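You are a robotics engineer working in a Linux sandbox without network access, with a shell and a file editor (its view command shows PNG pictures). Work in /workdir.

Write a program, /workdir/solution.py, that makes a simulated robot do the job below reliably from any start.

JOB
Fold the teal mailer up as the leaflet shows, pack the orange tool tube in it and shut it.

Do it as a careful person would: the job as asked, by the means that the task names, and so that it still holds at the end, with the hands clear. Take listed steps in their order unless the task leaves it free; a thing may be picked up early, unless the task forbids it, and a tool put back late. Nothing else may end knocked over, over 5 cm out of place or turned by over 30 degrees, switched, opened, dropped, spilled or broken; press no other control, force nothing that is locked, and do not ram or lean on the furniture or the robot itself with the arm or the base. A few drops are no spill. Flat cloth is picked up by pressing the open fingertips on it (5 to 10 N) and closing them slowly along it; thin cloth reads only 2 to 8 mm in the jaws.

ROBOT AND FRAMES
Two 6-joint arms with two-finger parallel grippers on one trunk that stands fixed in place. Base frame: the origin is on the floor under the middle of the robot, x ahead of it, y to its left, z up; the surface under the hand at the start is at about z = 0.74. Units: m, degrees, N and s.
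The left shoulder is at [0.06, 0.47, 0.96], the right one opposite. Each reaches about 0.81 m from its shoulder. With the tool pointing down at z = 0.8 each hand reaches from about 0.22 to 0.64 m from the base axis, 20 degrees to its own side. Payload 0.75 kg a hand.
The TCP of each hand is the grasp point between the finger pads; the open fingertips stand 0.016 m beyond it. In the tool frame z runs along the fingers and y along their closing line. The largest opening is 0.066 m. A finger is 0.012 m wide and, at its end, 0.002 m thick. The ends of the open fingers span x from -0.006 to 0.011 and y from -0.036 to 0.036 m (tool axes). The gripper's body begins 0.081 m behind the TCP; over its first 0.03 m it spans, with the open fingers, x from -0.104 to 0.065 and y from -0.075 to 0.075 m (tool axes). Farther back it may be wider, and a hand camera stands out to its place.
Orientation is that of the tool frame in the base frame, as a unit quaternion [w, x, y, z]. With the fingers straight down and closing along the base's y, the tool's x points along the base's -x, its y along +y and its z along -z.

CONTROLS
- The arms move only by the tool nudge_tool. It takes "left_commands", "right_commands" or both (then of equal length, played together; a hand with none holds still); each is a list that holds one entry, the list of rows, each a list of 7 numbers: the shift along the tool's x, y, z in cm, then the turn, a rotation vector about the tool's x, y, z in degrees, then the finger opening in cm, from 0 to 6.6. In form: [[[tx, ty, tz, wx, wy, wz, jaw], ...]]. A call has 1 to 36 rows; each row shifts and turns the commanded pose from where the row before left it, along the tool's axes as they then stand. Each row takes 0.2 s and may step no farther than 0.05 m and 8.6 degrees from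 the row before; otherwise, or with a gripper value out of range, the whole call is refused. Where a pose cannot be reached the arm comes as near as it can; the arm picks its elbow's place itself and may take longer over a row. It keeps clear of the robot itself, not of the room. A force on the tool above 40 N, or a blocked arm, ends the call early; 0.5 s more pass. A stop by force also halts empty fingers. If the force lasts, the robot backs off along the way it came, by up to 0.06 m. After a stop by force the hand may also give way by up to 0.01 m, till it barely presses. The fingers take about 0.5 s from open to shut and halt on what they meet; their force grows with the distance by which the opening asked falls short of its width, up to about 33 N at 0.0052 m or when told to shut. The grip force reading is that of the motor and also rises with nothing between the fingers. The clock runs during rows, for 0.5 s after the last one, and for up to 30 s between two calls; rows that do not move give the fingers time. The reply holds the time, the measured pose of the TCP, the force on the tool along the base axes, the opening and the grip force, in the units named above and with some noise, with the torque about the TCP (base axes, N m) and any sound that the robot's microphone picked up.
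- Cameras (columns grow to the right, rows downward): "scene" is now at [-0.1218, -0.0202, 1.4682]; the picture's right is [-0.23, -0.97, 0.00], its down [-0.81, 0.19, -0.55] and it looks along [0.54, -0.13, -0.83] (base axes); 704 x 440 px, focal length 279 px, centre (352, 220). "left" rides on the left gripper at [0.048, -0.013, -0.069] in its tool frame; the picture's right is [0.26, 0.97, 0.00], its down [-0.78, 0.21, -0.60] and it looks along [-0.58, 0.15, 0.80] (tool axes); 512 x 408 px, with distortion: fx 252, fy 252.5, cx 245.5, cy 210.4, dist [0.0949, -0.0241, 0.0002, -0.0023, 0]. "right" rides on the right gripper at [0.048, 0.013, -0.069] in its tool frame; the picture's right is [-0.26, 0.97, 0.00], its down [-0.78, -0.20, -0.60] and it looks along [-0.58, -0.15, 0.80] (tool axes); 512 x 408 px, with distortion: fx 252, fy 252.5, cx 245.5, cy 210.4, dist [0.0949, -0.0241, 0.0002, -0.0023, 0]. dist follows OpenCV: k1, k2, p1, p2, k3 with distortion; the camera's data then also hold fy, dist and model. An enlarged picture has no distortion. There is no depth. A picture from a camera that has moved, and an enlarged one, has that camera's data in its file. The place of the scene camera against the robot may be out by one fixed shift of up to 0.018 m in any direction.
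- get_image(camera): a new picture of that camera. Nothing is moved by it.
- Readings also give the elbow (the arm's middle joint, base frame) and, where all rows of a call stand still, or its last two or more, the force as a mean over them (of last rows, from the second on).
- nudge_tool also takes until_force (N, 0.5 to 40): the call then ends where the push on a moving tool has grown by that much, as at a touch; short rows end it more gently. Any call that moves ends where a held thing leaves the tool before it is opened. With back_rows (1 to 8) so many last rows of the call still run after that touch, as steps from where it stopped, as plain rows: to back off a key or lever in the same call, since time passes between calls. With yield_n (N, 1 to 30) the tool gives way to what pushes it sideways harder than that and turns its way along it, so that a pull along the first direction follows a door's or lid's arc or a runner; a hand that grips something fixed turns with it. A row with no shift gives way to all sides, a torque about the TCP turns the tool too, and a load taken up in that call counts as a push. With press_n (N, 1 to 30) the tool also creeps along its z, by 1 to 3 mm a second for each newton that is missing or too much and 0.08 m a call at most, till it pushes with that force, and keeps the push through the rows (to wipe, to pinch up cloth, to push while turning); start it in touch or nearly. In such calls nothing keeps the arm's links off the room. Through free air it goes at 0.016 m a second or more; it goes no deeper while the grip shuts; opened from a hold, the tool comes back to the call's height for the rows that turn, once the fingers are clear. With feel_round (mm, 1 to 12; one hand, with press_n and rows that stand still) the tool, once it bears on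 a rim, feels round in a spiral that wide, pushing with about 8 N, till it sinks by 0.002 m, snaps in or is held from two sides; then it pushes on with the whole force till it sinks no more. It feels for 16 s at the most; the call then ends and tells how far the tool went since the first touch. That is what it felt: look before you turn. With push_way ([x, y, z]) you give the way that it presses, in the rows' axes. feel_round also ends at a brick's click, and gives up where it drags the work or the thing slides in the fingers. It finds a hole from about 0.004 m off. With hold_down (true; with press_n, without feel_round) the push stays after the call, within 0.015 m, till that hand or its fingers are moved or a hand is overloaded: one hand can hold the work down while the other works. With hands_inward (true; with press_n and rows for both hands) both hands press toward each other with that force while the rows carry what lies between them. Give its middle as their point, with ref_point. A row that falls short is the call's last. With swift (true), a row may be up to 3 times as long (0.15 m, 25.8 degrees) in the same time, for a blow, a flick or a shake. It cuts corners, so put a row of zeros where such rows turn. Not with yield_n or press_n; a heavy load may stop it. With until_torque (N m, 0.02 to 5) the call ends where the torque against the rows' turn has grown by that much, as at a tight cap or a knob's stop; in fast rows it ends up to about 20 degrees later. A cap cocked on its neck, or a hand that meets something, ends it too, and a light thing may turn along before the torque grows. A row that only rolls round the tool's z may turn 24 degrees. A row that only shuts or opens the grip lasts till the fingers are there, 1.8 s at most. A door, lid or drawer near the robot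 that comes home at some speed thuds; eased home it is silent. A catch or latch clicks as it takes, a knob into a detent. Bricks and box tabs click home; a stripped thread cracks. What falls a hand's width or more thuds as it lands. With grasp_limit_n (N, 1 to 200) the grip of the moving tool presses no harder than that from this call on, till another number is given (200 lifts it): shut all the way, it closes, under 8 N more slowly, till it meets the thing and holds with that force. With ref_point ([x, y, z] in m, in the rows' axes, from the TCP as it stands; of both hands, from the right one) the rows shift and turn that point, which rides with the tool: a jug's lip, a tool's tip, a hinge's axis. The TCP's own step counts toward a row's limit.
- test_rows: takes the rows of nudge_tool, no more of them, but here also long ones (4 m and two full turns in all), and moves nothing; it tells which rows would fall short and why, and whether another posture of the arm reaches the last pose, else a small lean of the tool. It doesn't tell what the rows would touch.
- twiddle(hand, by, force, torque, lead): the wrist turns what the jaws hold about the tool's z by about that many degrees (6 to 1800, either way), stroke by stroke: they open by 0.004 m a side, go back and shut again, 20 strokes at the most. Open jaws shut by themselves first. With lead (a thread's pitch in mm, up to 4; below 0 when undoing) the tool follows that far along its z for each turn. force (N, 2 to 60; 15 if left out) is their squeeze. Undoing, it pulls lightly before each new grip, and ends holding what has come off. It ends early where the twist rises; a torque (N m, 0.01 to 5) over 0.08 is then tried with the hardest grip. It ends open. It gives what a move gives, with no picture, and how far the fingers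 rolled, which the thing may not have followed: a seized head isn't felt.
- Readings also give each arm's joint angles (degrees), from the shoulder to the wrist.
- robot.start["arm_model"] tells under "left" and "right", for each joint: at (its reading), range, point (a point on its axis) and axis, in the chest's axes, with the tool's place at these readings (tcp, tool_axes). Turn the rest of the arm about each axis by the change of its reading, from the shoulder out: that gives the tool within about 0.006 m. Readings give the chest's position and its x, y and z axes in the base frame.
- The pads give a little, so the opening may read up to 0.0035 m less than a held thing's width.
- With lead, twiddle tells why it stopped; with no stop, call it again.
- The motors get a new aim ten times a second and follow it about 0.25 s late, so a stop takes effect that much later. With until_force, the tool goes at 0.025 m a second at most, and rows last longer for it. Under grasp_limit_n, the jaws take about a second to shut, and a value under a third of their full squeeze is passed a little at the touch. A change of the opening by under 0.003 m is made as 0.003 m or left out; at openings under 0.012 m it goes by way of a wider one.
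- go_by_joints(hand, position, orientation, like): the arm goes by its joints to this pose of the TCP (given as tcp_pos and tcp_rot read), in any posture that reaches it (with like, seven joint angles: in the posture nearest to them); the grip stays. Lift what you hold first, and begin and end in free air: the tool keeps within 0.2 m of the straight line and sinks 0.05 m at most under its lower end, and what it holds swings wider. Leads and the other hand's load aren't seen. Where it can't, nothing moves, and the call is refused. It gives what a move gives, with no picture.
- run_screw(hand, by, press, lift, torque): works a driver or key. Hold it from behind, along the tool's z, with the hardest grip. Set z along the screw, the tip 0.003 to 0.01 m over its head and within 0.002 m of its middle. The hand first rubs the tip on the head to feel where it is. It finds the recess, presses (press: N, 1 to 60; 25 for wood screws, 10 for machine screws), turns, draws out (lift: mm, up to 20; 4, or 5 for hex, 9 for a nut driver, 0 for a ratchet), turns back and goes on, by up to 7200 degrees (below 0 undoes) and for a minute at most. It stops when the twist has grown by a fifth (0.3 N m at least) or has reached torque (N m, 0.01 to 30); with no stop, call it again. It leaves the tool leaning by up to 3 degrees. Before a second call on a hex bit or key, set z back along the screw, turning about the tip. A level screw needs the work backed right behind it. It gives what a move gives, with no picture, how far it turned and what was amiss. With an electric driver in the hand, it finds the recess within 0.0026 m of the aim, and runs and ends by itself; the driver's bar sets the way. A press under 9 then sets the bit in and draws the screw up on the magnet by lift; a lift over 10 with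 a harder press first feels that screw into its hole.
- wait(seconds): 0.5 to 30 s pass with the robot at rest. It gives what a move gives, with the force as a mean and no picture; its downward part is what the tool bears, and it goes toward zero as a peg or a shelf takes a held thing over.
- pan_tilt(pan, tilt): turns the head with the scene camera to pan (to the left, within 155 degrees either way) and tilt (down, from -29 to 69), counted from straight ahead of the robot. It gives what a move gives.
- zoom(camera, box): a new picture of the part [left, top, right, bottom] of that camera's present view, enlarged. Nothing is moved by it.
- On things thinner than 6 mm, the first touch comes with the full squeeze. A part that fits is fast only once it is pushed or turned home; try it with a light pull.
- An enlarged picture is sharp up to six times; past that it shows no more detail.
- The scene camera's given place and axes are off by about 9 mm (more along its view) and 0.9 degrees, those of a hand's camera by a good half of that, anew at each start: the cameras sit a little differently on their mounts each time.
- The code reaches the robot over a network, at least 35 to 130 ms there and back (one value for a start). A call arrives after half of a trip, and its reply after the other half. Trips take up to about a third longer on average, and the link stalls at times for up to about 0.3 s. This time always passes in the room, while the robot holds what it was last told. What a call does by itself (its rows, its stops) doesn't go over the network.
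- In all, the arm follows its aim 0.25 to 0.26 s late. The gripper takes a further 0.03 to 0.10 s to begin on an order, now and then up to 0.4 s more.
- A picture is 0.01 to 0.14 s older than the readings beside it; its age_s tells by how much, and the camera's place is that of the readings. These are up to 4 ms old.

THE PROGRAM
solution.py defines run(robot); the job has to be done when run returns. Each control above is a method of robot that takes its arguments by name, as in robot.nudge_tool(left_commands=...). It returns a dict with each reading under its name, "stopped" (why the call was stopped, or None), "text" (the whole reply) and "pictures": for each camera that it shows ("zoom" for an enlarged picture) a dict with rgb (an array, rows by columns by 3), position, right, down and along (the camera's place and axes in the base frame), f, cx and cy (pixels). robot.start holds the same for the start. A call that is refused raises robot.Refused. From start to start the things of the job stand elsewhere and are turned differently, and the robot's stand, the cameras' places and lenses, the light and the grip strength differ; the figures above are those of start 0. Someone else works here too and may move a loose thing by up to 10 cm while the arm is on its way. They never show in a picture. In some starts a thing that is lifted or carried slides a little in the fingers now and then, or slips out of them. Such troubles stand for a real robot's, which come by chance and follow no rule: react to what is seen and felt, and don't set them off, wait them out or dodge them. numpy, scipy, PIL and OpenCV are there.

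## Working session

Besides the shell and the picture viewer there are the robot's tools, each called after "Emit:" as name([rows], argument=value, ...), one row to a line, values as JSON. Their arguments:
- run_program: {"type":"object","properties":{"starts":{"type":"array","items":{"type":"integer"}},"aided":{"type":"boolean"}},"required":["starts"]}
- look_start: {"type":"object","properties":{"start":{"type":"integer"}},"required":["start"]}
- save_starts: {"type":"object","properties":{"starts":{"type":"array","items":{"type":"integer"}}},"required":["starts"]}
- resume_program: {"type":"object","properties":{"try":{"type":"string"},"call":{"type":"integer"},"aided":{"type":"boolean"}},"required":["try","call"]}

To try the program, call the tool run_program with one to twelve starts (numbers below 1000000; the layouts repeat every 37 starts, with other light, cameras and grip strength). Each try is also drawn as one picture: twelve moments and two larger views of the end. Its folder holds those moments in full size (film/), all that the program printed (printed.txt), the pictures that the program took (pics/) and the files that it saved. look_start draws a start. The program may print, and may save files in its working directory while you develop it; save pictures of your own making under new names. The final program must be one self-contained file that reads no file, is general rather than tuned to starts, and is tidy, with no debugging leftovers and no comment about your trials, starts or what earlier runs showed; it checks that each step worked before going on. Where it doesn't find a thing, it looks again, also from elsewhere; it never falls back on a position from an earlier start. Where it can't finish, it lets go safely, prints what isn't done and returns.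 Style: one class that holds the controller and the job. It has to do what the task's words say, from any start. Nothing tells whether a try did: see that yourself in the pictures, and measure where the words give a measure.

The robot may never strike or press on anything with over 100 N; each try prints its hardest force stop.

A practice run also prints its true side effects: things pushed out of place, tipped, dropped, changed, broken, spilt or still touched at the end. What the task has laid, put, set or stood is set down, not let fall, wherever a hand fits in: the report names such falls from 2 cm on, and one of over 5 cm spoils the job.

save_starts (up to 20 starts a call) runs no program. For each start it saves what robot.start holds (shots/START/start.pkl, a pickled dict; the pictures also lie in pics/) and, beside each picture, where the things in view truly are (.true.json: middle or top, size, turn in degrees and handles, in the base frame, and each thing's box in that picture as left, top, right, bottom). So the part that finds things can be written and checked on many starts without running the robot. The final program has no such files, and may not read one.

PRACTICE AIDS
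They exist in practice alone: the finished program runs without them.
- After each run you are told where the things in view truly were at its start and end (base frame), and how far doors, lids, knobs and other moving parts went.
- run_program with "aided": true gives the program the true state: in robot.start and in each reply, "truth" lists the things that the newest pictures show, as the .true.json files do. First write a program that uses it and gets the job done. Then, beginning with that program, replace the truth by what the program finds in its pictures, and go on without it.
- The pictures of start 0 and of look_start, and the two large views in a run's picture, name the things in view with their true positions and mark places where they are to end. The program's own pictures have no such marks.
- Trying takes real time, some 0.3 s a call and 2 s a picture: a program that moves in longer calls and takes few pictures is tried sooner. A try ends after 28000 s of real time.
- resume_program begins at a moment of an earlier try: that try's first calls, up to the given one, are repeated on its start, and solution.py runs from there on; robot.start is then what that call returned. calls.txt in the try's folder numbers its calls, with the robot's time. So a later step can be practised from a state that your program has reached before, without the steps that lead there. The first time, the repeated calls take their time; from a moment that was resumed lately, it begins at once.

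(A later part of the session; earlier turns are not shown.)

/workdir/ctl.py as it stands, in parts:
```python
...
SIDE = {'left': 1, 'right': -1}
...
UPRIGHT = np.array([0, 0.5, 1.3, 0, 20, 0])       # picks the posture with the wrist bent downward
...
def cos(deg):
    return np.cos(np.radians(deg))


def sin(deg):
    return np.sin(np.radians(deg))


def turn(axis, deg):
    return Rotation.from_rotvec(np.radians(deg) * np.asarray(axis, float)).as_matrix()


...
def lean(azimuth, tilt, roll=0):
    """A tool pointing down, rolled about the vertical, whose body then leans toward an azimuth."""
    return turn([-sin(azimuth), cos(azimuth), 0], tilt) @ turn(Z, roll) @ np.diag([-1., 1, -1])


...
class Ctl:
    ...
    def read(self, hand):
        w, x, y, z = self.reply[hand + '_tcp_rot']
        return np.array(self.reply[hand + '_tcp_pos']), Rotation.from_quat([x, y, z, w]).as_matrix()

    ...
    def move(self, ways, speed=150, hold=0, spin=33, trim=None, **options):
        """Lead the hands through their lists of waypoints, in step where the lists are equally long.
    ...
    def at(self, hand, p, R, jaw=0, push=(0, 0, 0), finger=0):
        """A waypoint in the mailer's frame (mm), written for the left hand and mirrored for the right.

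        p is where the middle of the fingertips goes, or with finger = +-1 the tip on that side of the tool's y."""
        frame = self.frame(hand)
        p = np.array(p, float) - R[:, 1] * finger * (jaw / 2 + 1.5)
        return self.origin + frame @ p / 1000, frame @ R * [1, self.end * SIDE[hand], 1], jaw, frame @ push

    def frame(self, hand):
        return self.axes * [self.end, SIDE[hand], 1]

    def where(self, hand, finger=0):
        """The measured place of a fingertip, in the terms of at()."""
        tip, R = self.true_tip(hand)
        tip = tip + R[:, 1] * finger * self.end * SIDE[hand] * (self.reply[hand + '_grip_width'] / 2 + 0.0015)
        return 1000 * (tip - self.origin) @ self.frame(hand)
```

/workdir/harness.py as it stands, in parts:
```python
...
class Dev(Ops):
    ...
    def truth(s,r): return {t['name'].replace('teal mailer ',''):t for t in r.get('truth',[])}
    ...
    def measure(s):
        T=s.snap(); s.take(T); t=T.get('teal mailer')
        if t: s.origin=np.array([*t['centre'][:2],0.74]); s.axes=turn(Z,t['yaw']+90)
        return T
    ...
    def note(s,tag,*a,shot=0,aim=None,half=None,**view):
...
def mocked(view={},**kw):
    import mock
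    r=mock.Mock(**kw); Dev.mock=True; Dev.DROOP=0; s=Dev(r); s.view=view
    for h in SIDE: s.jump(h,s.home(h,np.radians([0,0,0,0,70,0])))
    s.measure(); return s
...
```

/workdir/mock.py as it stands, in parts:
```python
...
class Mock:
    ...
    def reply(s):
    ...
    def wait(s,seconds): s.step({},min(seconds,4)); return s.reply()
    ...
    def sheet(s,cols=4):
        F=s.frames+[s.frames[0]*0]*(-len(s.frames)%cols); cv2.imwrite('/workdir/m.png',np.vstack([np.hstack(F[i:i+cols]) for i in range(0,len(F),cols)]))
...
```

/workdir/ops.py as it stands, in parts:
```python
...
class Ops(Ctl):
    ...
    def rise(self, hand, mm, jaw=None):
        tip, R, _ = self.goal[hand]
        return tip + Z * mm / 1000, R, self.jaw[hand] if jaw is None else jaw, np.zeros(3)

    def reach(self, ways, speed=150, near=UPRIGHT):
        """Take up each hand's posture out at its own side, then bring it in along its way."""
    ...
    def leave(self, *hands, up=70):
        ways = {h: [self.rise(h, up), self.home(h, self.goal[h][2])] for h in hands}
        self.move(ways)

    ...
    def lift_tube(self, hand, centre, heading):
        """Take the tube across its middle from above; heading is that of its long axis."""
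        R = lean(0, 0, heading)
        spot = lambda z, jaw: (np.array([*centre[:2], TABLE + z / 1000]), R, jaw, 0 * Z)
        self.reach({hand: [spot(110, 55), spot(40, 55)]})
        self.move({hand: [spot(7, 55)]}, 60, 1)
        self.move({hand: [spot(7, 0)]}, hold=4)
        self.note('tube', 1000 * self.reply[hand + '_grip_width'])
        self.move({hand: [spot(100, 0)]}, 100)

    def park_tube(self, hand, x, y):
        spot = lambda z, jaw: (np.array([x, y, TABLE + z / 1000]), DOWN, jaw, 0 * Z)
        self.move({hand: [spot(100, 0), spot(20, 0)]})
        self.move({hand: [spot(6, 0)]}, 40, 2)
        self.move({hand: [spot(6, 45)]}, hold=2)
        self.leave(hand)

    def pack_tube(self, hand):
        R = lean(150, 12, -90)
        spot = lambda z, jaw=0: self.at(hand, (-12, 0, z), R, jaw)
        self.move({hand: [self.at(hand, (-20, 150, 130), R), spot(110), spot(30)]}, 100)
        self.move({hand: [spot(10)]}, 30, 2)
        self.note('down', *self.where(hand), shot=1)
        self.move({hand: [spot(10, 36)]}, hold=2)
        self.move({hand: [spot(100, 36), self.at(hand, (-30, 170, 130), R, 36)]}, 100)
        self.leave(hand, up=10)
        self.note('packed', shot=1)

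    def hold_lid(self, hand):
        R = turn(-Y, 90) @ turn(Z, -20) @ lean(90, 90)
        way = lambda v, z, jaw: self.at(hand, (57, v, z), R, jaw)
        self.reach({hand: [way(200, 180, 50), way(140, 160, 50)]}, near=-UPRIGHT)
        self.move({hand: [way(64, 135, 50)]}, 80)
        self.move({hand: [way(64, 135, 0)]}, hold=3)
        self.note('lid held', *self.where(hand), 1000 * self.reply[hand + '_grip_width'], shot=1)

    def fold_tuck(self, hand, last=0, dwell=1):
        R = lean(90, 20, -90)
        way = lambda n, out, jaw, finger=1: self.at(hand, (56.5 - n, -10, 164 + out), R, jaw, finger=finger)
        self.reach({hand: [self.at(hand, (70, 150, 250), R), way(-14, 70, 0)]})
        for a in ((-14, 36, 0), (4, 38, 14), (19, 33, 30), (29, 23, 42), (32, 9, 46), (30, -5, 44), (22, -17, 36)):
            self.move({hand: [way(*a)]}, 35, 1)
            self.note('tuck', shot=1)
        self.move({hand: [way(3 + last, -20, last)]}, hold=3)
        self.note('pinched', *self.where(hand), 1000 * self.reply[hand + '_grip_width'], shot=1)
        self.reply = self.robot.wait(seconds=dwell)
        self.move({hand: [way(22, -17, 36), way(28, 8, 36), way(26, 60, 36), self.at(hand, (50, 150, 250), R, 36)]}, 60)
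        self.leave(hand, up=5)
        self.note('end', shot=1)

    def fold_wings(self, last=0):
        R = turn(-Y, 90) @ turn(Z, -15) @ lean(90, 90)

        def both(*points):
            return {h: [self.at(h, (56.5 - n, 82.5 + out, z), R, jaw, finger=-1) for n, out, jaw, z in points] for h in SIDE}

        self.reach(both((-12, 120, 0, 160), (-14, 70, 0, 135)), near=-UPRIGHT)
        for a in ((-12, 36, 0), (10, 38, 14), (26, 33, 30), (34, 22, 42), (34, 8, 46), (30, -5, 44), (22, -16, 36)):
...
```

```bash
cd /workdir && cat mock.py && cat dev.py && cat vis.py && cat t12.py && cat t11.py && cat last.sh
```

```text
"""My own rough surrogate of arms + blank, for designing paths offline."""
import numpy as np, mujoco, cv2, copy
from dev import *
from kin import *
KP=np.array([130,220,250,35,125,10.])
# name: parent, hinge point (u,v), axis, outline
def panels():
    D={'floor':(None,(0,0),None,[(-56.5,-93),(56.5,-93),(56.5,93),(-56.5,93)]),
     'front wall':('floor',(-56.5,0),(0,1),[(-56.5,-91.5),(-110.5,-91.5),(-110.5,91.5),(-56.5,91.5)]),
     'back wall':('floor',(56.5,0),(0,-1),[(56.5,-91.5),(109.7,-91.5),(109.7,91.5),(56.5,91.5)]),
     'lid':('back wall',(109.7,0),(0,-1),[(109.7,-83.5),(220.5,-83.5),(220.5,83.5),(109.7,83.5)]),
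     'tuck flap':('lid',(219,0),(0,-1),[(219,-78),(247,-78),(262,-71),(267.5,-55),(267.5,55),(262,71),(247,78),(219,78)])}
    for n,s in(('left',1),('right',-1)):
        m=lambda P:[(u,s*v) for u,v in P]; ear=[(60,90.5),(60,141),(63,144),(92,144),(106.5,119),(108.5,90.5)]
        D[n+' front ear']=('front wall',(0,s*90.5),(s,0),m([(-u,v) for u,v in ear]))
        D[n+' back ear']=('back wall',(0,s*90.5),(s,0),m(ear))
        D[n+' outer wall']=('floor',(0,s*93.5),(s,0),m([(-58.5,94.5),(58.5,94.5),(58.5,148.5),(-58.5,148.5)]))
        D[n+' wall top']=(n+' outer wall',(0,s*147),(s,0),m([(-54.5,147),(54.5,147),(54.5,154),(-54.5,154)]))
        D[n+' inner wall']=(n+' wall top',(0,s*154),(s,0),m([(-54.5,154),(54.5,154),(51.5,205.5),(-51.5,205.5)]))
        D[n+' lid wing']=('lid',(0,s*82.5),(s,0),m([(113,82.5),(117,98),(125,105.5),(143,119),(159,127),(198.5,127),(213.5,82.5)]))
    return D
PAN=panels()
f3=lambda a:' '.join(f'{x:.6g}' for x in np.ravel(a))
def build(x,y,yaw,tube,mu,up=False):
    A=[];
    def body(n):
        par,h,ax,o=PAN[n]; V=[(u-h[0],v-h[1],z) for u,v in o for z in(-1.5,1.5)]; A.append(f'<mesh name="{n}" vertex="{f3(np.array(V)/1000)}"/>')
        if par is None: t=f'<body name="{n}" pos="{x} {y} 0.7415" euler="0 0 {yaw}"><freejoint name="box"/>'
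        else: t=f'<body name="{n}" pos="{f3(np.r_[np.subtract(h,PAN[par][1]),0]/1000)}"><joint name="{n}" axis="{ax[0]} {ax[1]} 0" range="-80 172" armature="2e-5" damping="0.02"/>'
        t+=f'<geom name="{n}" type="mesh" mesh="{n}" density="150" friction="{mu}" rgba="0.2 0.7 0.7 1"/>'
        return t+''.join(body(k) for k in PAN if PAN[k][0]==n)+'</body>'
    B=body('floor'); ACT=''
    for s in(1,-1):
        V=[(xx,s*yy,16-d) for d,xs,ys in((0,(-0.7,10),(0,1.6)),(60,(-21,24),(4.5,26)),(88,(-27,30),(7,26))) for xx in xs for yy in ys]
        A.append(f'<mesh name="f{s}" vertex="{f3(np.array(V)/1000)}"/>')
    for h in SH:
        g=lambda n,lo,hi:f'<geom name="{h} {n}" class="arm" type="box" pos="{f3((np.add(lo,hi)/2*[1,1,-1]+[0,0,16])/1000)}" size="{f3(np.subtract(hi,lo)/2000)}"/>'
        fl=[0.27,3.6,1.8,0.09,0.39,0.026]; J=lambda i,ax:f'<joint name="{h}{i}" axis="{ax}" armature="{[.2,.4,.3,.02,.05,.005][i]}" frictionloss="{fl[i]}" damping="{KP[i]*0.12}"/>'
        cy=13*(-1 if h=='left' else 1)
        B+=f'''<body pos="{f3(SH[h])}" gravcomp="1">{J(0,"0 0 1")}{J(1,"0 1 0")}<geom name="{h} upper" class="arm" type="capsule" fromto="0 0 0 0 0 .3" size=".025"/>
        <body pos=".06 0 .3" euler="0 -90 0" gravcomp="1">{J(2,"0 1 0")}<geom name="{h} fore" class="arm" type="capsule" fromto="0 0 0 .29 0 0" size=".028"/>
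        <body pos=".3 0 0" gravcomp="1">{J(3,"1 0 0")}{J(4,"0 1 0")}{J(5,"1 0 0")}<inertial pos="0 0 0" mass=".1" diaginertia="1e-3 1e-3 1e-3"/>
        <body name="{h} tool" pos=".2 0 0" quat="{f3(qR(F))}" gravcomp="1">{g("rail",(-22,-77,88),(22,77,120))}{g("d405",(-108,-23,110),(-20,23,158))}{g("cam",(42,cy-12,85),(66,cy+12,110))}{g("wrist",(-25,-25,120),(25,25,225))}'''
        for s in(1,-1):
            B+=f'<body gravcomp="1"><joint name="{h} f{s}" type="slide" axis="0 {s} 0" range="0 .034" damping="60" armature=".3"/><geom name="{h} finger{s}" class="arm" type="mesh" mesh="f{s}" contype="{2 if h=="left" else 4}" friction="1.0"/></body>'
        B+='</body></body></body></body>'
        ACT+=''.join(f'<position joint="{h}{i}" kp="{KP[i]}"/>' for i in range(6))+''.join(f'<position joint="{h} f{s}" kp="12000" forcerange="-30 30"/>' for s in(1,-1))
    EQ=''.join(f'<joint joint1="{h} f1" joint2="{h} f-1" solref=".004 1" solimp=".99 .999 .001"/>' for h in SH)
    return f'''<mujoco><option timestep="0.002" integrator="implicitfast" cone="elliptic" impratio="10"/>
    <default><geom solref=".004 1" solimp=".98 .999 .001"/><default class="arm"><geom density="300" contype="2" conaffinity="1" rgba=".3 .3 .3 1" friction="1.0"/></default></default>
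    <asset>{"".join(A)}</asset><worldbody><geom name="table" type="plane" size="2 2 .1" pos="0 0 .74" friction="{mu}" rgba=".8 .65 .4 1"/>
    <geom name="deck" type="box" pos="0 0 .8115" size=".195 .6 .0215" rgba=".45 .45 .5 1"/>
    <geom name="leaflet" type="box" pos="{0.595 if x<0.28 or up else 0.66} 0 .84" euler="0 18 0" size=".002 .16 .105" rgba="1 1 1 1"/>
    <body name="tube" pos="{tube[0]} {tube[1]} .7535" euler="0 0 {tube[2]}"><freejoint name="tube"/><geom name="tube" type="box" size=".0655 .0135 .0135" mass=".1" friction="{mu}" rgba="1 .5 0 1"/></body>
    {B}</worldbody><equality>{EQ}</equality><actuator>{ACT}</actuator></mujoco>'''
class Mock:
    class Refused(Exception): pass
    def __init__(s,x=0.275,y=0,yaw=0,tube=(0.47,0.3,0),ang={},mu=0.5,k=2.2,built=False):
        s.m=m=mujoco.MjModel.from_xml_string(build(x,y,yaw,tube,mu,built or ang.get("back wall",0)>50)); s.d=d=mujoco.MjData(m)
        s.N=[n for n in PAN if n!='floor']; s.ji=[m.joint(n).id for n in s.N]; s.qa=m.jnt_qposadr[s.ji]
        ln=[np.ptp(np.array(PAN[n][3])[:,0 if PAN[n][2][0] else 1])/1000 for n in s.N]; m.jnt_stiffness[s.ji]=k*np.array(ln); m.dof_frictionloss[m.jnt_dofadr[s.ji]]=k*np.array(ln)*0.09
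        for n,a in ang.items():
            for nn,i in zip(s.N,s.qa):
                if nn==n or nn.split(' ',1)[-1]==n: d.qpos[i]=m.qpos_spring[i]=np.radians(a)
        for n,i,j in zip(s.N,s.qa,s.ji):
            if built and ('wall' in n or 'ear' in n): m.jnt_stiffness[j]*=60; m.dof_damping[m.jnt_dofadr[j]]=0.5; d.qpos[i]=m.qpos_spring[i]=np.pi/2
        s.built=built; s.cmd={}; s.qc={}; s.jaw={}; s.ai={h:m.jnt_qposadr[m.joint(h+'0').id] for h in SH}; s.hits={}; s.near={}; s.frames=[]; s.fmax=0
        for h,sg in(('left',1),('right',-1)):
            s.cmd[h]=(np.array([0.3,0.35*sg,1.0]),R0); s.qc[h]=ik(h,*s.cmd[h]); s.jaw[h]=0.066; d.qpos[s.ai[h]:s.ai[h]+8]=[*s.qc[h],.033,.033]
        s.names=[m.geom(i).name for i in range(m.ngeom)]
        s.G={h:[i for i,n in enumerate(s.names) if n.startswith(h) and n.split()[1] in('rail','d405','cam','wrist','fore','finger1','finger-1')] for h in SH}
        s.O=[i for i,n in enumerate(s.names) if n in PAN or n in('deck','leaflet','table')]
        s.step({},0.3); s.start=s.reply()
    def step(s,tg,T):
        m,d=s.m,s.d; n=int(round(T/0.02)); q0={h:s.qc[h].copy() for h in SH}
        for k in range(1,n+1):
            for i,h in enumerate(SH):
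                if h in tg:
                    s.qc[h]=q0[h]+(tg[h][0]-q0[h])*k/n
                    s.jaw[h]+=np.clip((tg[h][1] if tg[h][1]>0 else -0.006)-s.jaw[h],-0.003,0.003)
                d.ctrl[8*i:8*i+8]=[*s.qc[h],s.jaw[h]/2,s.jaw[h]/2]
            mujoco.mj_step(m,d,10)
            a=d.qpos[s.qa]; r=m.qpos_spring[s.qa]
            r=r+(a-r>0.25)*np.maximum(0.555*a-r,0)*0.02/1.0; m.qpos_spring[s.qa]=np.minimum(r,a+0.56)
        f=np.zeros(6); s.tf=np.zeros(3)
        for i in range(d.ncon):
            c=d.contact[i]; a,b=s.names[c.geom1],s.names[c.geom2]; mujoco.mj_contactForce(m,d,i,f)
            if a=='table' and b in PAN: s.tf+=c.frame.reshape(3,3).T@f[:3]
            if f[0]>0.05 and not('table' in(a,b) and(a in PAN or b in PAN or 'tube' in(a,b))): k=tuple(sorted((a,b))); s.hits[k]=max(s.hits.get(k,0),f[0])
        if tg:
            for h in SH:
                for g in s.G[h]:
                    for o in (s.O if 'finger' not in s.names[g] else [])+(s.G['right'] if h=='left' else []):
                        lim=0.03 if o not in s.O else 0.008
                        if s.names[o]!='table' and np.linalg.norm(d.geom_xpos[g]-d.geom_xpos[o])>m.geom_rbound[g]+m.geom_rbound[o]+lim: continue
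                        e=mujoco.mj_geomDistance(m,d,g,o,lim,None)
                        if e<lim and e!=0: k=(s.names[g],s.names[o]); s.near[k]=min(s.near.get(k,1),e)
    def reply(s):
        r={'stopped':None,'text':'','t':s.d.time,'pictures':{'scene':None}}
        for h in SH:
            q=s.d.qpos[s.ai[h]:s.ai[h]+8]; p,R=fk(h,q[:6]); a=np.degrees(q[:6])*SG[h]
            r[h+'_tcp_pos']=p; r[h+'_tcp_rot']=qR(R); r[h+'_joint angles']=[a[0],a[1],0,*a[2:]]; r[h+'_grip_width']=q[6]+q[7]
            r[h+'_contact_force']=np.linalg.lstsq(jac(h,q[:6]).T,KP*(q[:6]-s.qc[h]),rcond=None)[0][:3]
        b=s.d.body('floor'); R=b.xmat.reshape(3,3); t=s.d.body('tube'); Rt=t.xmat.reshape(3,3)
        r['truth']=[dict(name='teal mailer',centre=b.xpos.copy(),yaw=round(np.degrees(np.arctan2(R[1,0],R[0,0]))-90,1),tilt=round(np.degrees(np.arccos(min(1,R[2,2]))))),
          dict(name='orange tool tube',centre=t.xpos.copy(),yaw=np.degrees(np.arctan2(Rt[1,0],Rt[0,0])))]+[dict(name='teal mailer '+n,now=np.degrees(s.d.qpos[i])) for n,i in zip(s.N,s.qa)]
        return r
    def nudge_tool(s,left_commands=None,right_commands=None,**kw):
        C={h:c[0] for h,c in(('left',left_commands),('right',right_commands)) if c}
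        for i in range(len(next(iter(C.values())))):
            tg={}
            for h in C:
                w=np.array(C[h][i]); p,R=s.cmd[h]
                if np.linalg.norm(w[:3])>5 or np.linalg.norm(w[3:6])>8.6 and np.linalg.norm(w[3:5])>1e-6: raise s.Refused(f'row {w}')
                s.cmd[h]=(p+R@w[:3]/100,R@Ro.from_rotvec(np.radians(w[3:6])).as_matrix()); tg[h]=(ik(h,*s.cmd[h],s.qc[h]),w[6]/100)
            s.step(tg,0.2)
        s.step(tg,0.5); return s.reply()
    def go_by_joints(s,hand,position,orientation,like=None):
        s.cmd[hand]=(np.array(position),Rq(orientation)); q=ik(hand,*s.cmd[hand],np.radians(np.delete(like,2))*SG[hand]); s.qc[hand]=q; s.d.qpos[s.ai[hand]:s.ai[hand]+6]=q; s.step({},0.4); return s.reply()
    def wait(s,seconds): s.step({},min(seconds,4)); return s.reply()
    def report(s):
        ab=lambda k:k.replace('left','L').replace('right','R').replace(' wall','').replace(' lid wing',' wing').replace('finger','f')
        t=' '.join(f'[{ab(a)}|{ab(b)} {f:.0f}]' for (a,b),f in s.hits.items() if f>0.5 and not(a=='floor' and 'finger' in b)); n=' '.join(f'[{ab(a)}|{ab(b)} {1000*e:.0f}]' for (a,b),e in s.near.items())
        s.hits={}; s.near={}; return f'T{s.tf.round().astype(int)} '+t+(' NEAR '+n if n else '')
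    def shot(s,tag='',az=200,el=35,at=None,half=0.2,W=330,H=250):
        m,d=s.m,s.d; at=d.body('floor').xpos+[0.01,0,0.07] if at is None else np.array(at)
        e=np.array([np.cos(np.radians(el))*np.cos(np.radians(az)),np.cos(np.radians(el))*np.sin(np.radians(az)),np.sin(np.radians(el))]); r=np.cross(-e,[0,0,1]); r/=np.linalg.norm(r); dn=np.cross(-e,r)
        X,Y=np.meshgrid(np.linspace(-half,half,W),np.linspace(-half*H/W,half*H/W,H)); V=(-2*e+X[...,None]*r+Y[...,None]*dn).reshape(-1,3); V/=np.linalg.norm(V,axis=1)[:,None]
        gid=np.zeros(W*H,'i4'); dist=np.zeros(W*H); nr=np.zeros(3*W*H); m.geom('deck').group=3; m.geom('leaflet').group=3
        mujoco.mj_multiRay(m,d,at+2*e,V.ravel(),np.array([1,1,1,0,0,0],'u1'),1,-1,gid,dist,nr,W*H,100.)
        sh=0.55+0.45*np.abs(nr.reshape(-1,3)@np.array([0.45,0.3,0.84])); im=(m.geom_rgba[gid,2::-1]*sh[:,None]*255).reshape(H,W,3); g=gid.reshape(H,W); im[g<0]=230
        im[1:][g[1:]!=g[:-1]]=0; im[:,1:][g[:,1:]!=g[:,:-1]]=0; im=im.astype('u1').copy(); cv2.putText(im,tag,(3,13),0,0.45,(0,0,255),1); s.frames.append(im)
    def sheet(s,cols=4):
        F=s.frames+[s.frames[0]*0]*(-len(s.frames)%cols); cv2.imwrite('/workdir/m.png',np.vstack([np.hstack(F[i:i+cols]) for i in range(0,len(F),cols)]))
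if __name__=='__main__':
    import time; t=time.time(); r=Mock(ang={'front wall':88,'back wall':88,'front ear':85,'back ear':85,'left outer wall':40,'left wall top':50,'left inner wall':50}); r.wait(3); print(time.time()-t,r.report())
    r.shot('a'); r.shot('b',az=180,el=10,half=0.5); print(time.time()-t); r.sheet(2)
import numpy as np, time, os, sys, pickle, cv2
from scipy.spatial.transform import Rotation as Ro, Slerp
def Rq(q): return Ro.from_quat([q[1],q[2],q[3],q[0]]).as_matrix()
def qR(R):
    q=Ro.from_matrix(R).as_quat(); return [float(q[3]),float(q[0]),float(q[1]),float(q[2])]
def rot(ax,deg): return Ro.from_euler(ax,deg,degrees=True).as_matrix()
def rv(R): return np.degrees(Ro.from_matrix(R).as_rotvec())
R0=np.diag([-1.,1,-1])
np.set_printoptions(precision=4,suppress=True,linewidth=200)
def zoomat(robot,P,half=40,c=None):
    c=c or robot.start['pictures']['scene']
    d=np.array(P)-c['position']; z=d@c['along']
    u=c['cx']+c['f']*(d@c['right'])/z; v=c['cy']+c['f']*(d@c['down'])/z
    return robot.zoom(camera='scene',box=[u-half*1.6,v-half,u+half*1.6,v+half])
def load(png):
    import json
    d=json.load(open(png[:-4]+'.json')); d={k:(np.array(v) if isinstance(v,list) else v) for k,v in d.items()}
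    d['rgb']=cv2.imread(png)[:,:,::-1].copy(); return d

TIP=np.array([0.0025,0,0.016])
def frame(z,x):
    z=np.array(z,float); z/=np.linalg.norm(z); x=np.array(x,float); x-=z*(x@z); x/=np.linalg.norm(x)
    return np.c_[x,np.cross(z,x),z]
class Ctl:
    def __init__(s,robot):
        s.robot=robot; s.r=robot.start; s.cmd={}
        for h in('left','right'):
            s.cmd[h]=[np.array(s.r[h+'_tcp_pos']),Rq(s.r[h+'_tcp_rot']),6.6]
        s.cam=robot.start['pictures'].get('scene') if robot.start.get('pictures') else None
    def read(s,h): return np.array(s.r[h+'_tcp_pos']),Rq(s.r[h+'_tcp_rot'])
    def tip(s,h):
        p,R=s.read(h); return p+R@TIP
    def jump(s,h,tip,R):
        p=np.array(tip)-R@TIP
        s.r=s.robot.go_by_joints(hand=h,position=[float(a) for a in p],orientation=qR(R)); s.cmd[h][:2]=p,R
    def rows(s,h,way,v,w):
        p,R,j=s.cmd[h]; t=p+R@TIP; out=[]
        for t2,R2,j2 in way:
            t2=t if t2 is None else np.array(t2,float); R2=R if R2 is None else R2; j2=j if j2 is None else j2
            d=Ro.from_matrix(R.T@R2).as_rotvec()
            n=max(1,int(np.ceil(max(np.linalg.norm(t2-t)/(v*0.2),np.degrees(np.linalg.norm(d))/(w*0.2))-1e-6)))
            for k in range(1,n+1):
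                Rk=R@Ro.from_rotvec(d*k/n).as_matrix(); out.append((t+(t2-t)*k/n-Rk@TIP,Rk,j2))
            t,R,j=t2,R2,j2
        return out
    def go(s,v=0.1,w=35,hold=0,kw={},**ways):
        P={h:s.rows(h,way,v,w) for h,way in ways.items()}
        n=max(len(a) for a in P.values())+hold
        for h in P: P[h]+= [P[h][-1]]*(n-len(P[h]))
        for i in range(0,n,36):
            args={}
            for h in P:
                rows=[]
                for p,R,j in P[h][i:i+36]:
                    p0,R1,_=s.cmd[h]
                    rows.append([float(a) for a in (*(100*R1.T@(p-p0)),*rv(R1.T@R),j)]); s.cmd[h]=[p,R,j]
                args[h+'_commands']=[rows]
            s.r=s.robot.nudge_tool(**args,**kw)
            if s.r['stopped']: print('STOP',s.r['stopped']); break
        return s.r
    def truth(s,r): return {t['name'].replace('teal mailer ',''):t for t in r.get('truth',[])}
    def setM(s,r):
        t=s.truth(r)['teal mailer']; s.c=np.array([*t['centre'][:2],0.74]); s.M=rot('z',t['yaw']+90)
    def W(s,u,v,z): return s.c+s.M@np.array([u,v,z])/1000
    def L(s,p): return 1000*s.M.T@(p-s.c)
    def look(s,tag='',at=(30,0,30),half=60,hs=('left','right')):
        r=zoomat(s.robot,s.W(*at),half,s.cam); T=s.truth(r)
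        ab=lambda k:''.join(w[0] for w in k.split())
        m=T.get('teal mailer')
        print(tag,'|',' '.join(f"{ab(k)}={t['now']:.0f}" for k,t in sorted(T.items()) if 'now' in t), '| M',m and (s.L(np.array(m['centre'])).round(0),m['yaw'],m['tilt']),
          '|',' '.join(f"{h[0]}:{s.L(s.tip(h)).round(1)} F{(s.M.T@s.r[h+'_contact_force']).round(1)}" for h in hs))
        return T
import numpy as np, cv2
from scipy.spatial.transform import Rotation as Ro
from scipy.ndimage import map_coordinates, gaussian_filter
# half outline (u,v) mm, going from the front middle over the left side to the back middle
HALF=[[(-110.5,12),(-110.5,91.5)],[(-108.5,93),(-106.5,119),(-92,144),(-64,144)],
 [(-58.5,146),(-58.5,148.5)],[(-54.5,149),(-51.5,206.5),(-42,206.5)],[(-18,206.5),(18,206.5)],[(42,206.5),(51.5,206.5),(54.5,149)],
 [(64,144),(92,144),(106.5,119),(108.5,97)],[(117,98),(125,105.5),(143,119),(159,127),(198.5,127),(213.5,84.5)],[(222,78),(247,78)],[(267.5,55),(267.5,0)]]
SLOT=[[(18,85.5),(18,90.3),(42,90.3),(42,85.5),(18,85.5)][::-1],[(-42,85.5),(-42,90.3),(-18,90.3),(-18,85.5),(-42,85.5)][::-1]]
def samples(lines,step=4):
    P=[];N=[];I=[];k=0
    for ln in lines:
        for a,b in zip(ln[:-1],ln[1:]):
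            a=np.array(a,float);b=np.array(b,float);L=np.linalg.norm(b-a);t=(b-a)/L;n=np.array([-t[1],t[0]])
            for s in np.arange(2,L-1.9,step):
                for m in(1,-1): P.append([*((a+t*s)*[1,m]),0]);N.append([*(n*[1,m]),0]);I.append(k)
            k+=1
    return np.array(P)/1000,np.array(N),np.array(I)
EP,EN,EI=samples(HALF+SLOT)
def campose(c):
    R=np.c_[c['right'],c['down'],c['along']]; U,_,V=np.linalg.svd(R); return np.array(c['position']),U@V
def proj(c,X):
    x=X[...,0]/X[...,2]; y=X[...,1]/X[...,2]
    if 'dist' in c:
        k1,k2,p1,p2,k3=c['dist']; r=np.minimum(x*x+y*y,2.2); g=1+r*(k1+r*(k2+r*k3))
        x,y=x*g+2*p1*x*y+p2*(r+2*x*x),y*g+p1*(r+2*y*y)+2*p2*x*y
    return np.stack([c['cx']+c['f']*x,c['cy']+c.get('fy',c['f'])*y],-1)
OFF=0.5
def tealness(rgb):
    a=rgb.astype('f4'); return gaussian_filter((a[...,2]+a[...,1])/2-a[...,0],0.6), a.max(2)
def edges(c,T,X,Nn,rng):
    t,br=T; u=proj(c,X); n=proj(c,X+Nn*1e-4)-u
    e=np.cross(Nn,c['_up']); tt=proj(c,X+e*1e-4)-u; nn=np.stack([-tt[:,1],tt[:,0]],1); nn*=np.sign((nn*n).sum(1))[:,None]/np.linalg.norm(nn,axis=1)[:,None]
    s=np.arange(-rng-4,rng+4.1,0.5); G=u[:,None]+nn[:,None]*s[None,:,None]-OFF
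    pr=map_coordinates(t,[G[...,1],G[...,0]],order=1,cval=np.nan); b=map_coordinates(br,[G[...,1],G[...,0]],order=1)
    pr=np.maximum(pr,0)
    g=pr[:,:-4]-pr[:,4:]; g=np.nan_to_num(g); g[:,:6]=0; g[:,-6:]=0
    sc=g*np.exp(-0.5*(s[2:-2]/(rng+1e-9))**2); k=sc.argmax(1)+2; i=np.arange(len(k)); k=np.clip(k,7,len(s)-8)
    lvl=pr[i,k-6]; out=pr[i,k+6]
    w=np.stack([pr[i,k+j] for j in range(-6,7)],1)
    pos=s[k]-3.25+0.5*np.clip((w-out[:,None])/(lvl-out+1e-6)[:,None],0,1.1).sum(1)
    good=(X[:,2]>0.03)&(lvl>35)&(out<0.35*lvl)&np.isfinite(pos)&(b[i,np.minimum(k+14,len(s)-1)]>60)&(np.abs(X[:,:2]/X[:,2:]).max(1)<1.15)
    return u+nn*pos[:,None],nn,good
def fit(c,p,R,rngs=(30,20,12,6,4,3,3),P=EP,N=EN):
    # p,R: camera in blank frame
    T=tealness(c['rgb'])
    for rng in rngs:
        c['_up']=R[2]
        U,nn,good=edges(c,T,(P-p)@R,N@R,rng); U=U[good];nn=nn[good];Q=P[good]
        for it in range(6):
            f=lambda d:((proj(c,(Q-p-d[:3])@(Ro.from_rotvec(d[3:]).as_matrix()@R))-U)*nn).sum(1)
            r=f(np.zeros(6)); J=np.stack([(f(e*1e-5)-r)/1e-5 for e in np.eye(6)],1)
            w=1/(1+(r/max(0.4,rng/6))**2); H=J.T@(J*w[:,None])+np.diag([1e3]*3+[1e2]*3)*rng**2/9
            d=-np.linalg.solve(H,J.T@(w*r)); p=p+d[:3]; R=Ro.from_rotvec(d[3:]).as_matrix()@R
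    return p,R,dict(r=r,good=good,H=H,U=U,w=w)
def draw(c,p,R,info=None,P=EP):
    im=c['rgb'].copy(); X=(P-p)@R
    for u in proj(c,X[X[:,2]>0.03]):
        if abs(u).max()<2000: cv2.circle(im,(int(u[0]),int(u[1])),1,(255,0,0),-1)
    return im
from t11 import *
out=pickle.load(open('cal2.pkl','rb')); C={}
def mod(z,d):
    p,R=forward(d['h'],d['q']+z[:6])[:2]; B=Ro.from_rotvec(z[15:18]).as_matrix(); p=B@(p-shoulder(d['h']))+shoulder(d['h'])+z[12:15]; R=B@R
    return p+R@(d['mp']+z[6:9]),R@Ro.from_rotvec(z[9:12]).as_matrix()@d['mR']
def rr(z,G): return np.array([np.r_[1000*(p-d['pw']),np.degrees(rotvec(R@d['Rw'].T))*6] for d in G for p,R in[mod(z,d)]])
S=np.r_[np.radians([.5,1,1,2,2,3]),[.005]*3,np.radians([.5]*3),[.005]*3,np.radians([.5]*3)]
for k,(G,x) in out.items():
    z=least_squares(lambda z:np.r_[rr(z,G).ravel(),z/S],np.zeros(18),x_scale=S).x
    print(k,rr(z,G).std(0).round(2),np.degrees(z[:6]).round(1),(1000*z[6:9]).round(1),np.degrees(z[9:12]).round(1),(1000*z[12:15]).round(1),np.degrees(z[15:]).round(2)); C[k]=z
pickle.dump(C,open('cal3.pkl','wb'))
from t9 import *
from scipy.spatial.transform import Rotation as Ro
def model(x,u,d):
    """camera pose in base from per-arm x (6 offsets, 6 mount) and universal u"""
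    h=d['h']; g=d['g']; dq=x[:6]+u[:6]*g+u[6:12]*np.tanh(g/[.05,.3,.3,.05,.05,.02])+u[12:18]*d['drift']
    p,R=forward(h,d['q']+dq)[:2]
    return p+R@(d['mp']+x[6:9]),R@Ro.from_rotvec(x[9:12]).as_matrix()@d['mR']
def resid(x,u,D):
    r=[]
    for d in D:
        p,R=model(x,u,d); r.append(np.r_[1000*(p-d['pw']),np.degrees(rotvec(R@d['Rw'].T))*3])
    return np.array(r)
if __name__=='__main__':
  out={}; u=np.zeros(18); u[5]=np.radians(-5.5)
  for st in(18,4):
    (o,A),log=getD(st); o=o+[0,0,0.003]
    for h in SIDE:
        D=[d for d in log if d['h']==h]; x=np.zeros(12)
        for d in D:
            d['c']['rgb']=cv2.imdecode(d['c']['rgb'],1)
            for k in('position','right','down','along'): d['c'][k]=np.array(d['c'][k])
            p,R=forward(h,d['q'])[:2]; pc,Rc=vis.campose(d['c']); d['mp']=R.T@(pc-p); d['mR']=R.T@Rc
        for rng in((40,30,20,12,6,4,3),(16,10,6,4,3,3),(6,4,3,3)):
            for d in D:
                p,R=model(x,u,d); p,R,i=vis.fit(d['c'],A.T@(p-o),A.T@R,rng); d['pw'],d['Rw']=o+A@p,A@R; d['n']=(abs(i['r'])<0.7).sum(); d['res']=np.median(abs(i['r'])) if len(i['r']) else 9
                d['sig']=1000*np.sqrt(np.trace(np.linalg.inv(i['H'])[:3,:3]))*0.5
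            G=[d for d in D if d['n']>80 and d['res']<0.4 and d['sig']<1.5]
            f=least_squares(lambda x:np.r_[resid(x,u,G).ravel(),x*10],x,loss='soft_l1'); x=f.x
        print(st,h,len(G),len(D),resid(x,u,G).std(0).round(2),np.degrees(x[:6]).round(1),(1000*x[6:9]).round(1),np.degrees(x[9:]).round(1))
        for d in G: d['c']={k:v for k,v in d['c'].items() if k!='rgb'}
        out[st,h]=G,x
  pickle.dump(out,open('cal2.pkl','wb'))
d=$(ls -d /workdir/runs/* | tail -1); echo $d
```

```bash
cd /workdir && ls runs | tail -8; ls runs/047_start18 runs/047_start18/film runs/047_start18/pics | head -70; tail -3 runs/047_start18/calls.txt; ls shots; ls shots/18 shots/18/pics; ls start0 start0/pics
```

```text
040_start4
041_start18
042_start18
043_start18
044_start18
045_start18
046_start18
047_start18
runs/047_start18:
a.pkl
b.pkl
calls.txt
film
film.png
pics
printed.txt
solution.py

runs/047_start18/film:
00_600s.png
01_600s.png
02_633s.png
03_633s.png
04_633s.png
05_633s.png
06_666s.png
07_666s.png
08_666s.png
09_666s.png
10_701s.png
11_701s.png

runs/047_start18/pics:
437_zoom.json
437_zoom.png
442_zoom.json
442_zoom.png
449_zoom.json
449_zoom.png
454_zoom.json
454_zoom.png
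458_zoom.json
458_zoom.png
460_zoom.json
460_zoom.png
462_zoom.json
462_zoom.png
464_zoom.json
464_zoom.png
466_zoom.json
466_zoom.png
469_zoom.json
469_zoom.png
471_zoom.json
471_zoom.png
473_zoom.json
473_zoom.png
475_zoom.json
475_zoom.png
478_zoom.json
478_zoom.png
480_zoom.json
480_zoom.png
485_zoom.json
485_zoom.png
424 696.4 s nudge_tool
425 700.4 s nudge_tool
426 700.5 s zoom
0
1
10
11
12
13
14
15
16
17
18
19
2
3
4
5
6
7
8
9
shots/18:
pics
start.pkl

shots/18/pics:
000_left.json
000_left.png
000_left.true.json
000_right.json
000_right.png
000_right.true.json
000_scene.json
000_scene.png
000_scene.true.json
start0:
pics

start0/pics:
000_left.json
000_left.png
000_right.json
000_right.png
000_scene.json
000_scene.png
```

View /workdir/runs/047_start18/film.png

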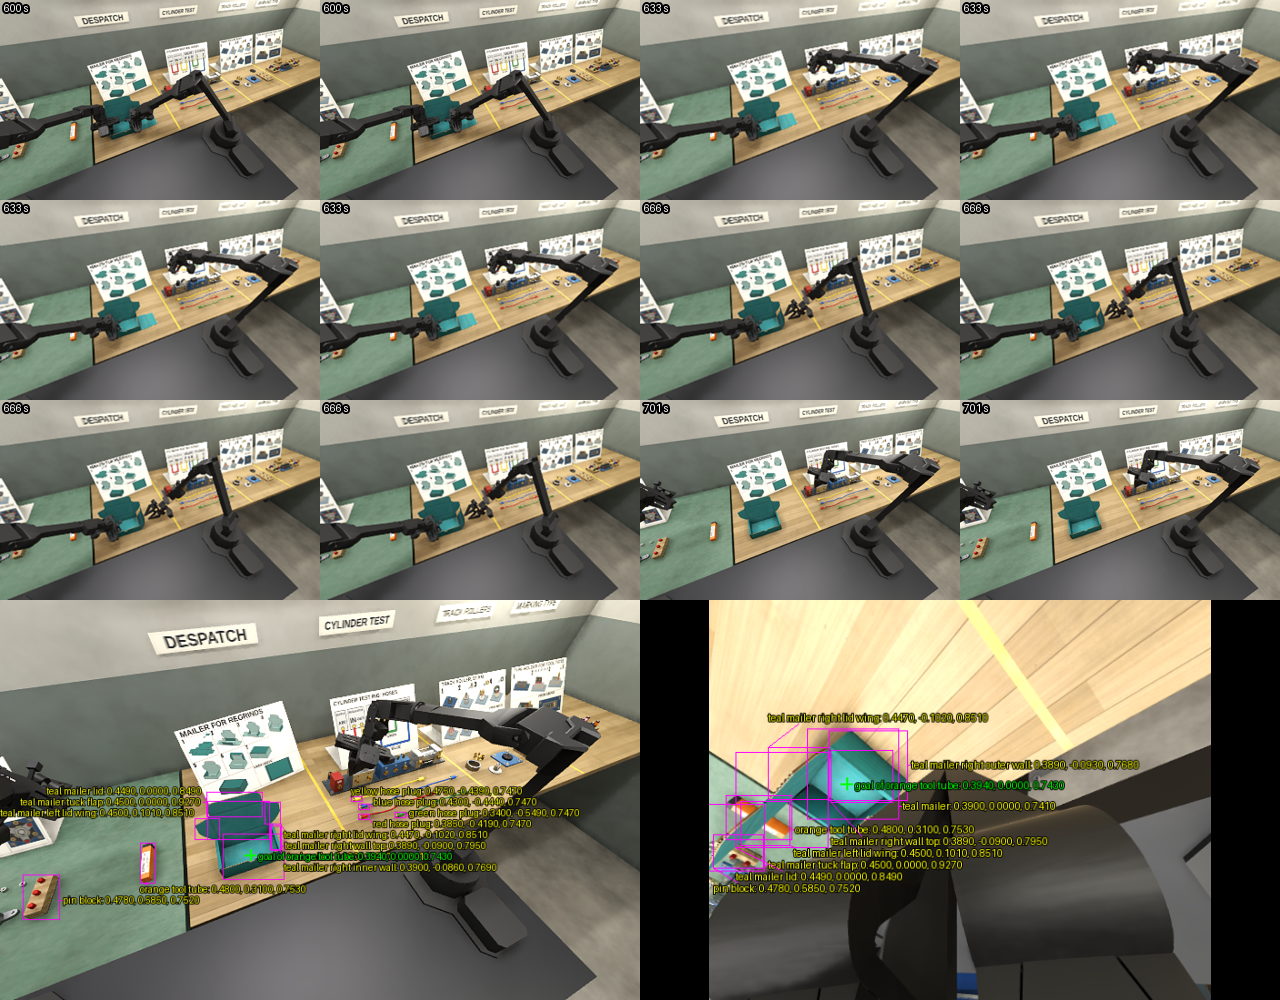

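View /workdir/start0/pics/000_scene.png

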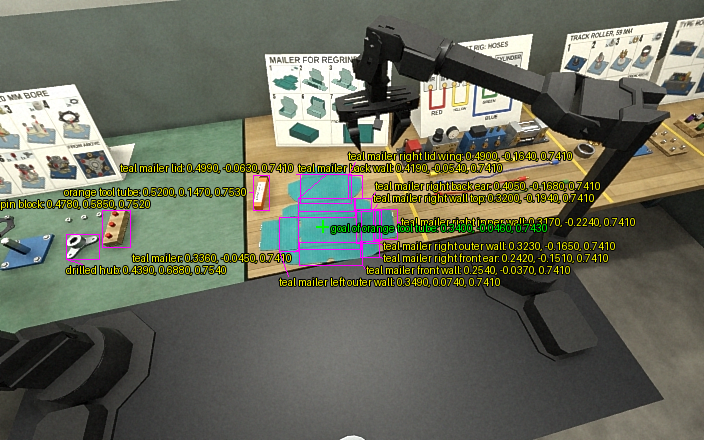

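```bash
cd /workdir && python - <<'E'
s=open('ops.py').read()
i=s.index("    def pack_tube")
s=s[:i]+'''    def pack_tube(self, hand):
        R = lean(170, 12, -90)
        spot = lambda z, jaw=0: self.at(hand, (-9, 0, z), R, jaw)
        self.move({hand: [self.at(hand, (-40, 170, 130), R), self.at(hand, (-30, 0, 120), R), spot(70), spot(35)]}, 100)
        self.move({hand: [spot(14)]}, 30, 2)
        self.note('down', *self.where(hand), shot=1)
        self.move({hand: [spot(14, 33)]}, hold=2)
        self.move({hand: [spot(65, 33), self.at(hand, (-30, 0, 100), R, 33), self.at(hand, (-40, 170, 130), R, 33)]}, 100)
        self.leave(hand, up=10)
        self.note('packed', shot=1)

    def lid_hold(self, hand, v, z, jaw):
        return self.at(hand, (57, v, z), turn(-Y, 90) @ turn(Z, -25) @ lean(90, 90), jaw)

    def hold_lid(self, hand):
        way = lambda *a: self.lid_hold(hand, *a)
        self.reach({hand: [way(200, 160, 50), way(140, 130, 50)]}, near=-UPRIGHT)
        self.move({hand: [way(66, 100, 50)]}, 80)
        self.move({hand: [way(66, 100, 0)]}, hold=3)
        self.note('lid held', *self.where(hand), 1000 * self.reply[hand + '_grip_width'], shot=1)

    def free_lid(self, hand):
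        way = lambda *a: self.lid_hold(hand, *a)
        self.move({hand: [way(66, 100, 30), way(150, 135, 30)]}, 80)
        self.leave(hand, up=20)

    def fold_tuck(self, hand, last=0, dwell=1):
        R = lean(90, 32, -90)
        way = lambda n, out, jaw, finger=1: self.at(hand, (56.5 - n, 15, 164 + out), R, jaw, finger=finger)
        self.reach({hand: [self.at(hand, (70, 150, 250), R), way(-16, 65, 0)]})
        for a in ((-14, 36, 0), (4, 38, 14), (19, 33, 30), (29, 23, 42), (32, 9, 46), (30, -5, 44), (22, -17, 36)):
            self.move({hand: [way(*a)]}, 35, 1)
            self.note('tuck', shot=1)
        self.move({hand: [way(3 + last, -20, last)]}, hold=3)
        self.note('pinched', *self.where(hand), 1000 * self.reply[hand + '_grip_width'], shot=1)
        self.reply = self.robot.wait(seconds=dwell)
        self.move({hand: [way(22, -17, 36), way(28, 8, 36), way(26, 60, 36), self.at(hand, (50, 150, 250), R, 36)]}, 60)
        self.leave(hand, up=5)
        self.note('end', shot=1)

    def fold_wings(self, last=0):
        R = turn(-Y, 90) @ turn(Z, -15) @ lean(90, 90)

        def both(*points):
            return {h: [self.at(h, (56.5 - n, 82.5 + out, z), R, jaw, finger=-1) for n, out, jaw, z in points] for h in SIDE}

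        self.reach(both((-12, 120, 0, 160), (-14, 70, 0, 135)), near=-UPRIGHT)
        for a in ((-12, 36, 0), (10, 38, 14), (26, 33, 30), (34, 22, 42), (34, 8, 46), (30, -5, 44), (22, -16, 36)):
            self.move(both((*a, 122)), 35, 1)
            self.note('wing', shot=1)
        self.move(both((3 + last, -17, last, 122)), hold=3)
        self.note('pinched', *(1000 * self.reply[h + '_grip_width'] for h in SIDE), shot=1)
        self.move(both((22, -16, 36, 122), (28, 10, 36, 124), (26, 70, 36, 140)), 60)
        self.leave(*SIDE, up=30)
        self.note('end', shot=1)

    def corner(self, hand, lid, tuck, press=0, inward=0, gap=0, s=28):
        """The jaws astride the crease between lid and tuck flap, a fingertip on each."""
        way = lambda a: np.array([-sin(a), 0, cos(a)])
        edge = np.array([56.5, 20, 54.7]) + 109.3 * way(lid)
        top = edge - s * way(lid) + (2 + gap) * way(lid - 90)
        span = top - (edge + s * way(lid + tuck) + (2 + gap) * way(lid + tuck - 90))
        R = turn(-Y, np.degrees(np.arctan2(span[2], span[0]))) @ lean(90, 25, -90)
        return self.at(hand, top, R, np.linalg.norm(span) - 2, press * way(lid + 90) - inward * way(lid), finger=-1)

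    def shut(self, hand, lid=0):
        way = lambda *a, **k: self.corner(hand, *a, **k)
        over = way(lid + 15, 90, gap=10)
        self.reach({hand: [(over[0] + self.frame(hand) @ [0, 0.12, 0.07], *over[1:]), (over[0] + 0.05 * Z, *over[1:])]})
        self.move({hand: [way(lid + 6, 95, gap=8)]}, 60)
        self.note('over', shot=1)
        for a in ((25, 100, 1, 3), (40, 105, 2, 3), (52, 112, 2, 2), (60, 116, 3, 1), (67, 114, 3, 0), (73, 108, 4, 0)):
            self.move({hand: [way(*a)]}, 35, 1)
            self.note('shut', *a[:2], shot=1)
        for a in ((76, 70, 4), (84, 60, 6), (90, 55, 10)):
            self.move({hand: [way(*a)]}, 35, 1)
            self.note('shut', *a[:2], shot=1)
        self.move({hand: [self.rise(hand, 1), self.rise(hand, 30)]}, 40)
        self.note('free', shot=1)
        self.leave(hand)
'''
open('ops.py','w').write(s)
s=open('ops.py').read().replace("self.move({hand: [spot(7, 55)]}, 60, 1)\n        self.move({hand: [spot(7, 0)]}, hold=4)","self.move({hand: [spot(11, 55)]}, 60, 1)\n        self.move({hand: [spot(11, 0)]}, hold=4)").replace("spot(6, 0)","spot(10, 0)").replace("spot(6, 45)","spot(10, 45)")
open('ops.py','w').write(s)
E
cat > m1.py <<'E'
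from harness import *
s=mocked(dict(az=270,el=10,half=0.2,at=(0.40,0.0,0.87)),x=0.385,y=0,yaw=0,tube=(.48,.31,0),built=True); s.robot.m.geom('leaflet').pos[0]=0.595; s.qh='left'
s.truth=lambda r:{k:v for k,v in Dev.truth(s,r).items() if 'wall' not in k and 'ear' not in k}
try:
    s.lift_tube('left',(.48,.31),0); s.pack_tube('left'); s.measure(); s.hold_lid('right'); s.fold_tuck('left'); s.free_lid('right'); s.measure(); s.fold_wings(); s.measure(); s.shut('left')
except Trouble as e: print(e)
s.robot.frames=s.robot.frames[3::2]; s.robot.sheet(5)
E
time python m1.py
```

```text
tube 26.9 |  | M[0 0 0] 0 t0 lerr[-3  0 -4] rerr[ 3 -1 -3] T[0 0 0] [L f1|tube 15] [L f-1|tube 15] [-21  37  94   0  49 -21]
down -8.1 1.7 12.2 |  | M[1 0 0] 0 t0 lerr[ 1  2 -2] rerr[ 3 -1 -3] T[-5  5 17] [L f1|tube 15] [L f-1|tube 16] [floor|tube 11] NEAR [L rail|lid 6] [-60  51  65  11  56  25]
packed  |  | M[-2  0  0] 0 t0 rerr[ 3 -1 -3] T[0 0 1] [floor|tube 3] [L f1|tube 15] [L f-1|tube 15] [front|L f-1 5] NEAR [L rail|lid 1] [L rail|tuck flap 4] [-15  -5 112  10  50  33]
lid held 58.5 65.4 96.7 2.6 | l=-1 | M[0 0 0] 1 t0 lerr[1 0 8] rerr[ 2  1 -3] T[-1 -3  6] [lid|R f1 26] [lid|R f-1 27] [-15  -5 112  10  50  33]
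tuck  | l=-1 tf=4 | M[ 1 -1  0] 1 t0 lerr[ 0 -1 -5] rerr[ 2  1 -4] T[ 0 -3  7] [floor|tube 1] [lid|R f1 17] [lid|R f-1 18] [L f-1|tuck flap 3] [-41  36  62 -27  62  57]
tuck  | l=1 tf=20 | M[-1  1  0] 2 t0 lerr[4 2 4] rerr[-1  3 -4] T[ 1 -1  4] [lid|R f1 31] [lid|R f-1 30] [L f-1|tuck flap 2] [-43  31  69 -27  59  57]
tuck  | l=8 tf=32 | M[-2  2  0] 3 t0 lerr[7 3 4] rerr[-5  5 -5] T[1 0 4] [lid|R f1 32] [lid|R f-1 29] [L f-1|tuck flap 3] [R f1|R wing 2] [-45  28  76 -27  55  56]
tuck  | l=1 tf=32 | M[-5  1  0] 3 t0 lerr[5 1 7] rerr[-4  4 -5] T[ 0 -2  5] [lid|R f1 32] [lid|R f-1 29] [L f-1|tuck flap 3] [R f1|R wing 5] [L f1|tuck flap 3] [-46  27  81 -28  52  57]
tuck  | tf=54 | M[-5  1  0] 3 t0 lerr[ 6 -1 10] rerr[-3  4 -5] T[-1  2 12] [lid|R f1 31] [lid|R f-1 29] [L f1|tuck flap 7] [-47  27  83 -28  49  58]
tuck  | tf=71 | M[-5  0  1] 3 t1 lerr[ 5 -3 17] rerr[-1  3 -5] T[-2  3 14] [lid|R f1 29] [lid|R f-1 28] [L f1|tuck flap 10] [-47  28  84 -29  48  59]
tuck  | l=2 tf=89 | M[-3 -1  4] 2 t4 lerr[ 4 -7 22] rerr[ 3  1 -5] T[-1  4 14] [lid|R f1 15] [lid|R f-1 16] [L f1|tuck flap 13] [-46  31  82 -30  48  61]
pinched 44.8 4.3 156.7 -2.5 | l=18 tf=105 | M[-1  1 23] -8 t24 lerr[ -7 -11  13] rerr[ 11  -8 -10] T[-1 -2  6] [floor|tube 1] [lid|R f1 28] [lid|R f-1 33] [L f1|tuck flap 25] [L f-1|tuck flap 33] [R f-1|R wing 8] [R f1|R wing 5] [-43  36  73 -30  52  62]
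end  | l=3 tf=57 | M[1 2 3] -2 t3 rerr[ 1  1 -5] T[-1 -1  3] [floor|tube 1] [lid|R f1 26] [lid|R f-1 32] [L f-1|tuck flap 8] [R f1|R wing 10] [L f1|tuck flap 6] [-15  -5 112 -31  65  70]
wing  | l=10 tf=57 | M[-1  0  0] 0 t0 lerr[ 0  0 -3] rerr[ 0  0 -2] T[0 0 1] [floor|tube 1] [R f1|R wing 1] [-20  39 103  85 -66 -40]
wing  | l=10 tf=57 | M[-2  0  0] 0 t0 T[0 0 1] [floor|tube 1] [-20  37 106  83 -66 -38]
wing  | llw=4 l=16 rlw=4 tf=57 | M[-8  0  0] 0 t0 lerr[1 0 2] rerr[1 0 2] T[1 0 2] [L f-1|L wing 1] [R f1|R wing 1] [-21  36 108  82 -66 -37]
wing  | llw=5 l=18 rlw=4 tf=57 | M[-18   0   0] -0 t0 T[0 0 1] [L f-1|L wing 1] [R f1|R wing 1] [-23  37 107  81 -65 -37]
wing  | llw=5 l=17 rlw=4 tf=57 | M[-26   0   0] -0 t0 lerr[ 1  0 -2] T[0 1 2] [floor|tube 1] [L f-1|L wing 1] [R f1|R wing 1] [-25  37 106  80 -64 -38]
wing  | llw=4 l=16 rlw=4 tf=57 | M[-29   0   0] -0 t0 lerr[ 1  0 -2] rerr[ 1  0 -2] T[ 0 -1  2] [floor|tube 1] [L f-1|L wing 2] [R f1|R wing 2] [-26  38 103  79 -63 -39]
wing  | llw=2 l=13 rlw=2 tf=57 | M[-31  -1   0] -0 t0 lerr[ 0  0 -3] rerr[ 0  0 -3] T[0 0 1] [L f-1|L wing 1] [R f1|R wing 1] [-27  39 101  79 -62 -40]
pinched -2.6 -2.6 | l=10 tf=57 | M[-31  -1   0] -0 t0 lerr[ 0  0 -5] rerr[ 0  0 -5] T[0 0 1]  [-27  39 101  79 -62 -40]
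end  | l=10 tf=57 | M[-34  -1   0] -0 t0 T[0 0 1] [floor|tube 1] [-15  -5 112  87 -69 -38]
the left hand cannot reach [0.426 0.021 0.871]
real	0m7.131s
user	0m7.165s
sys	0m0.054s
```

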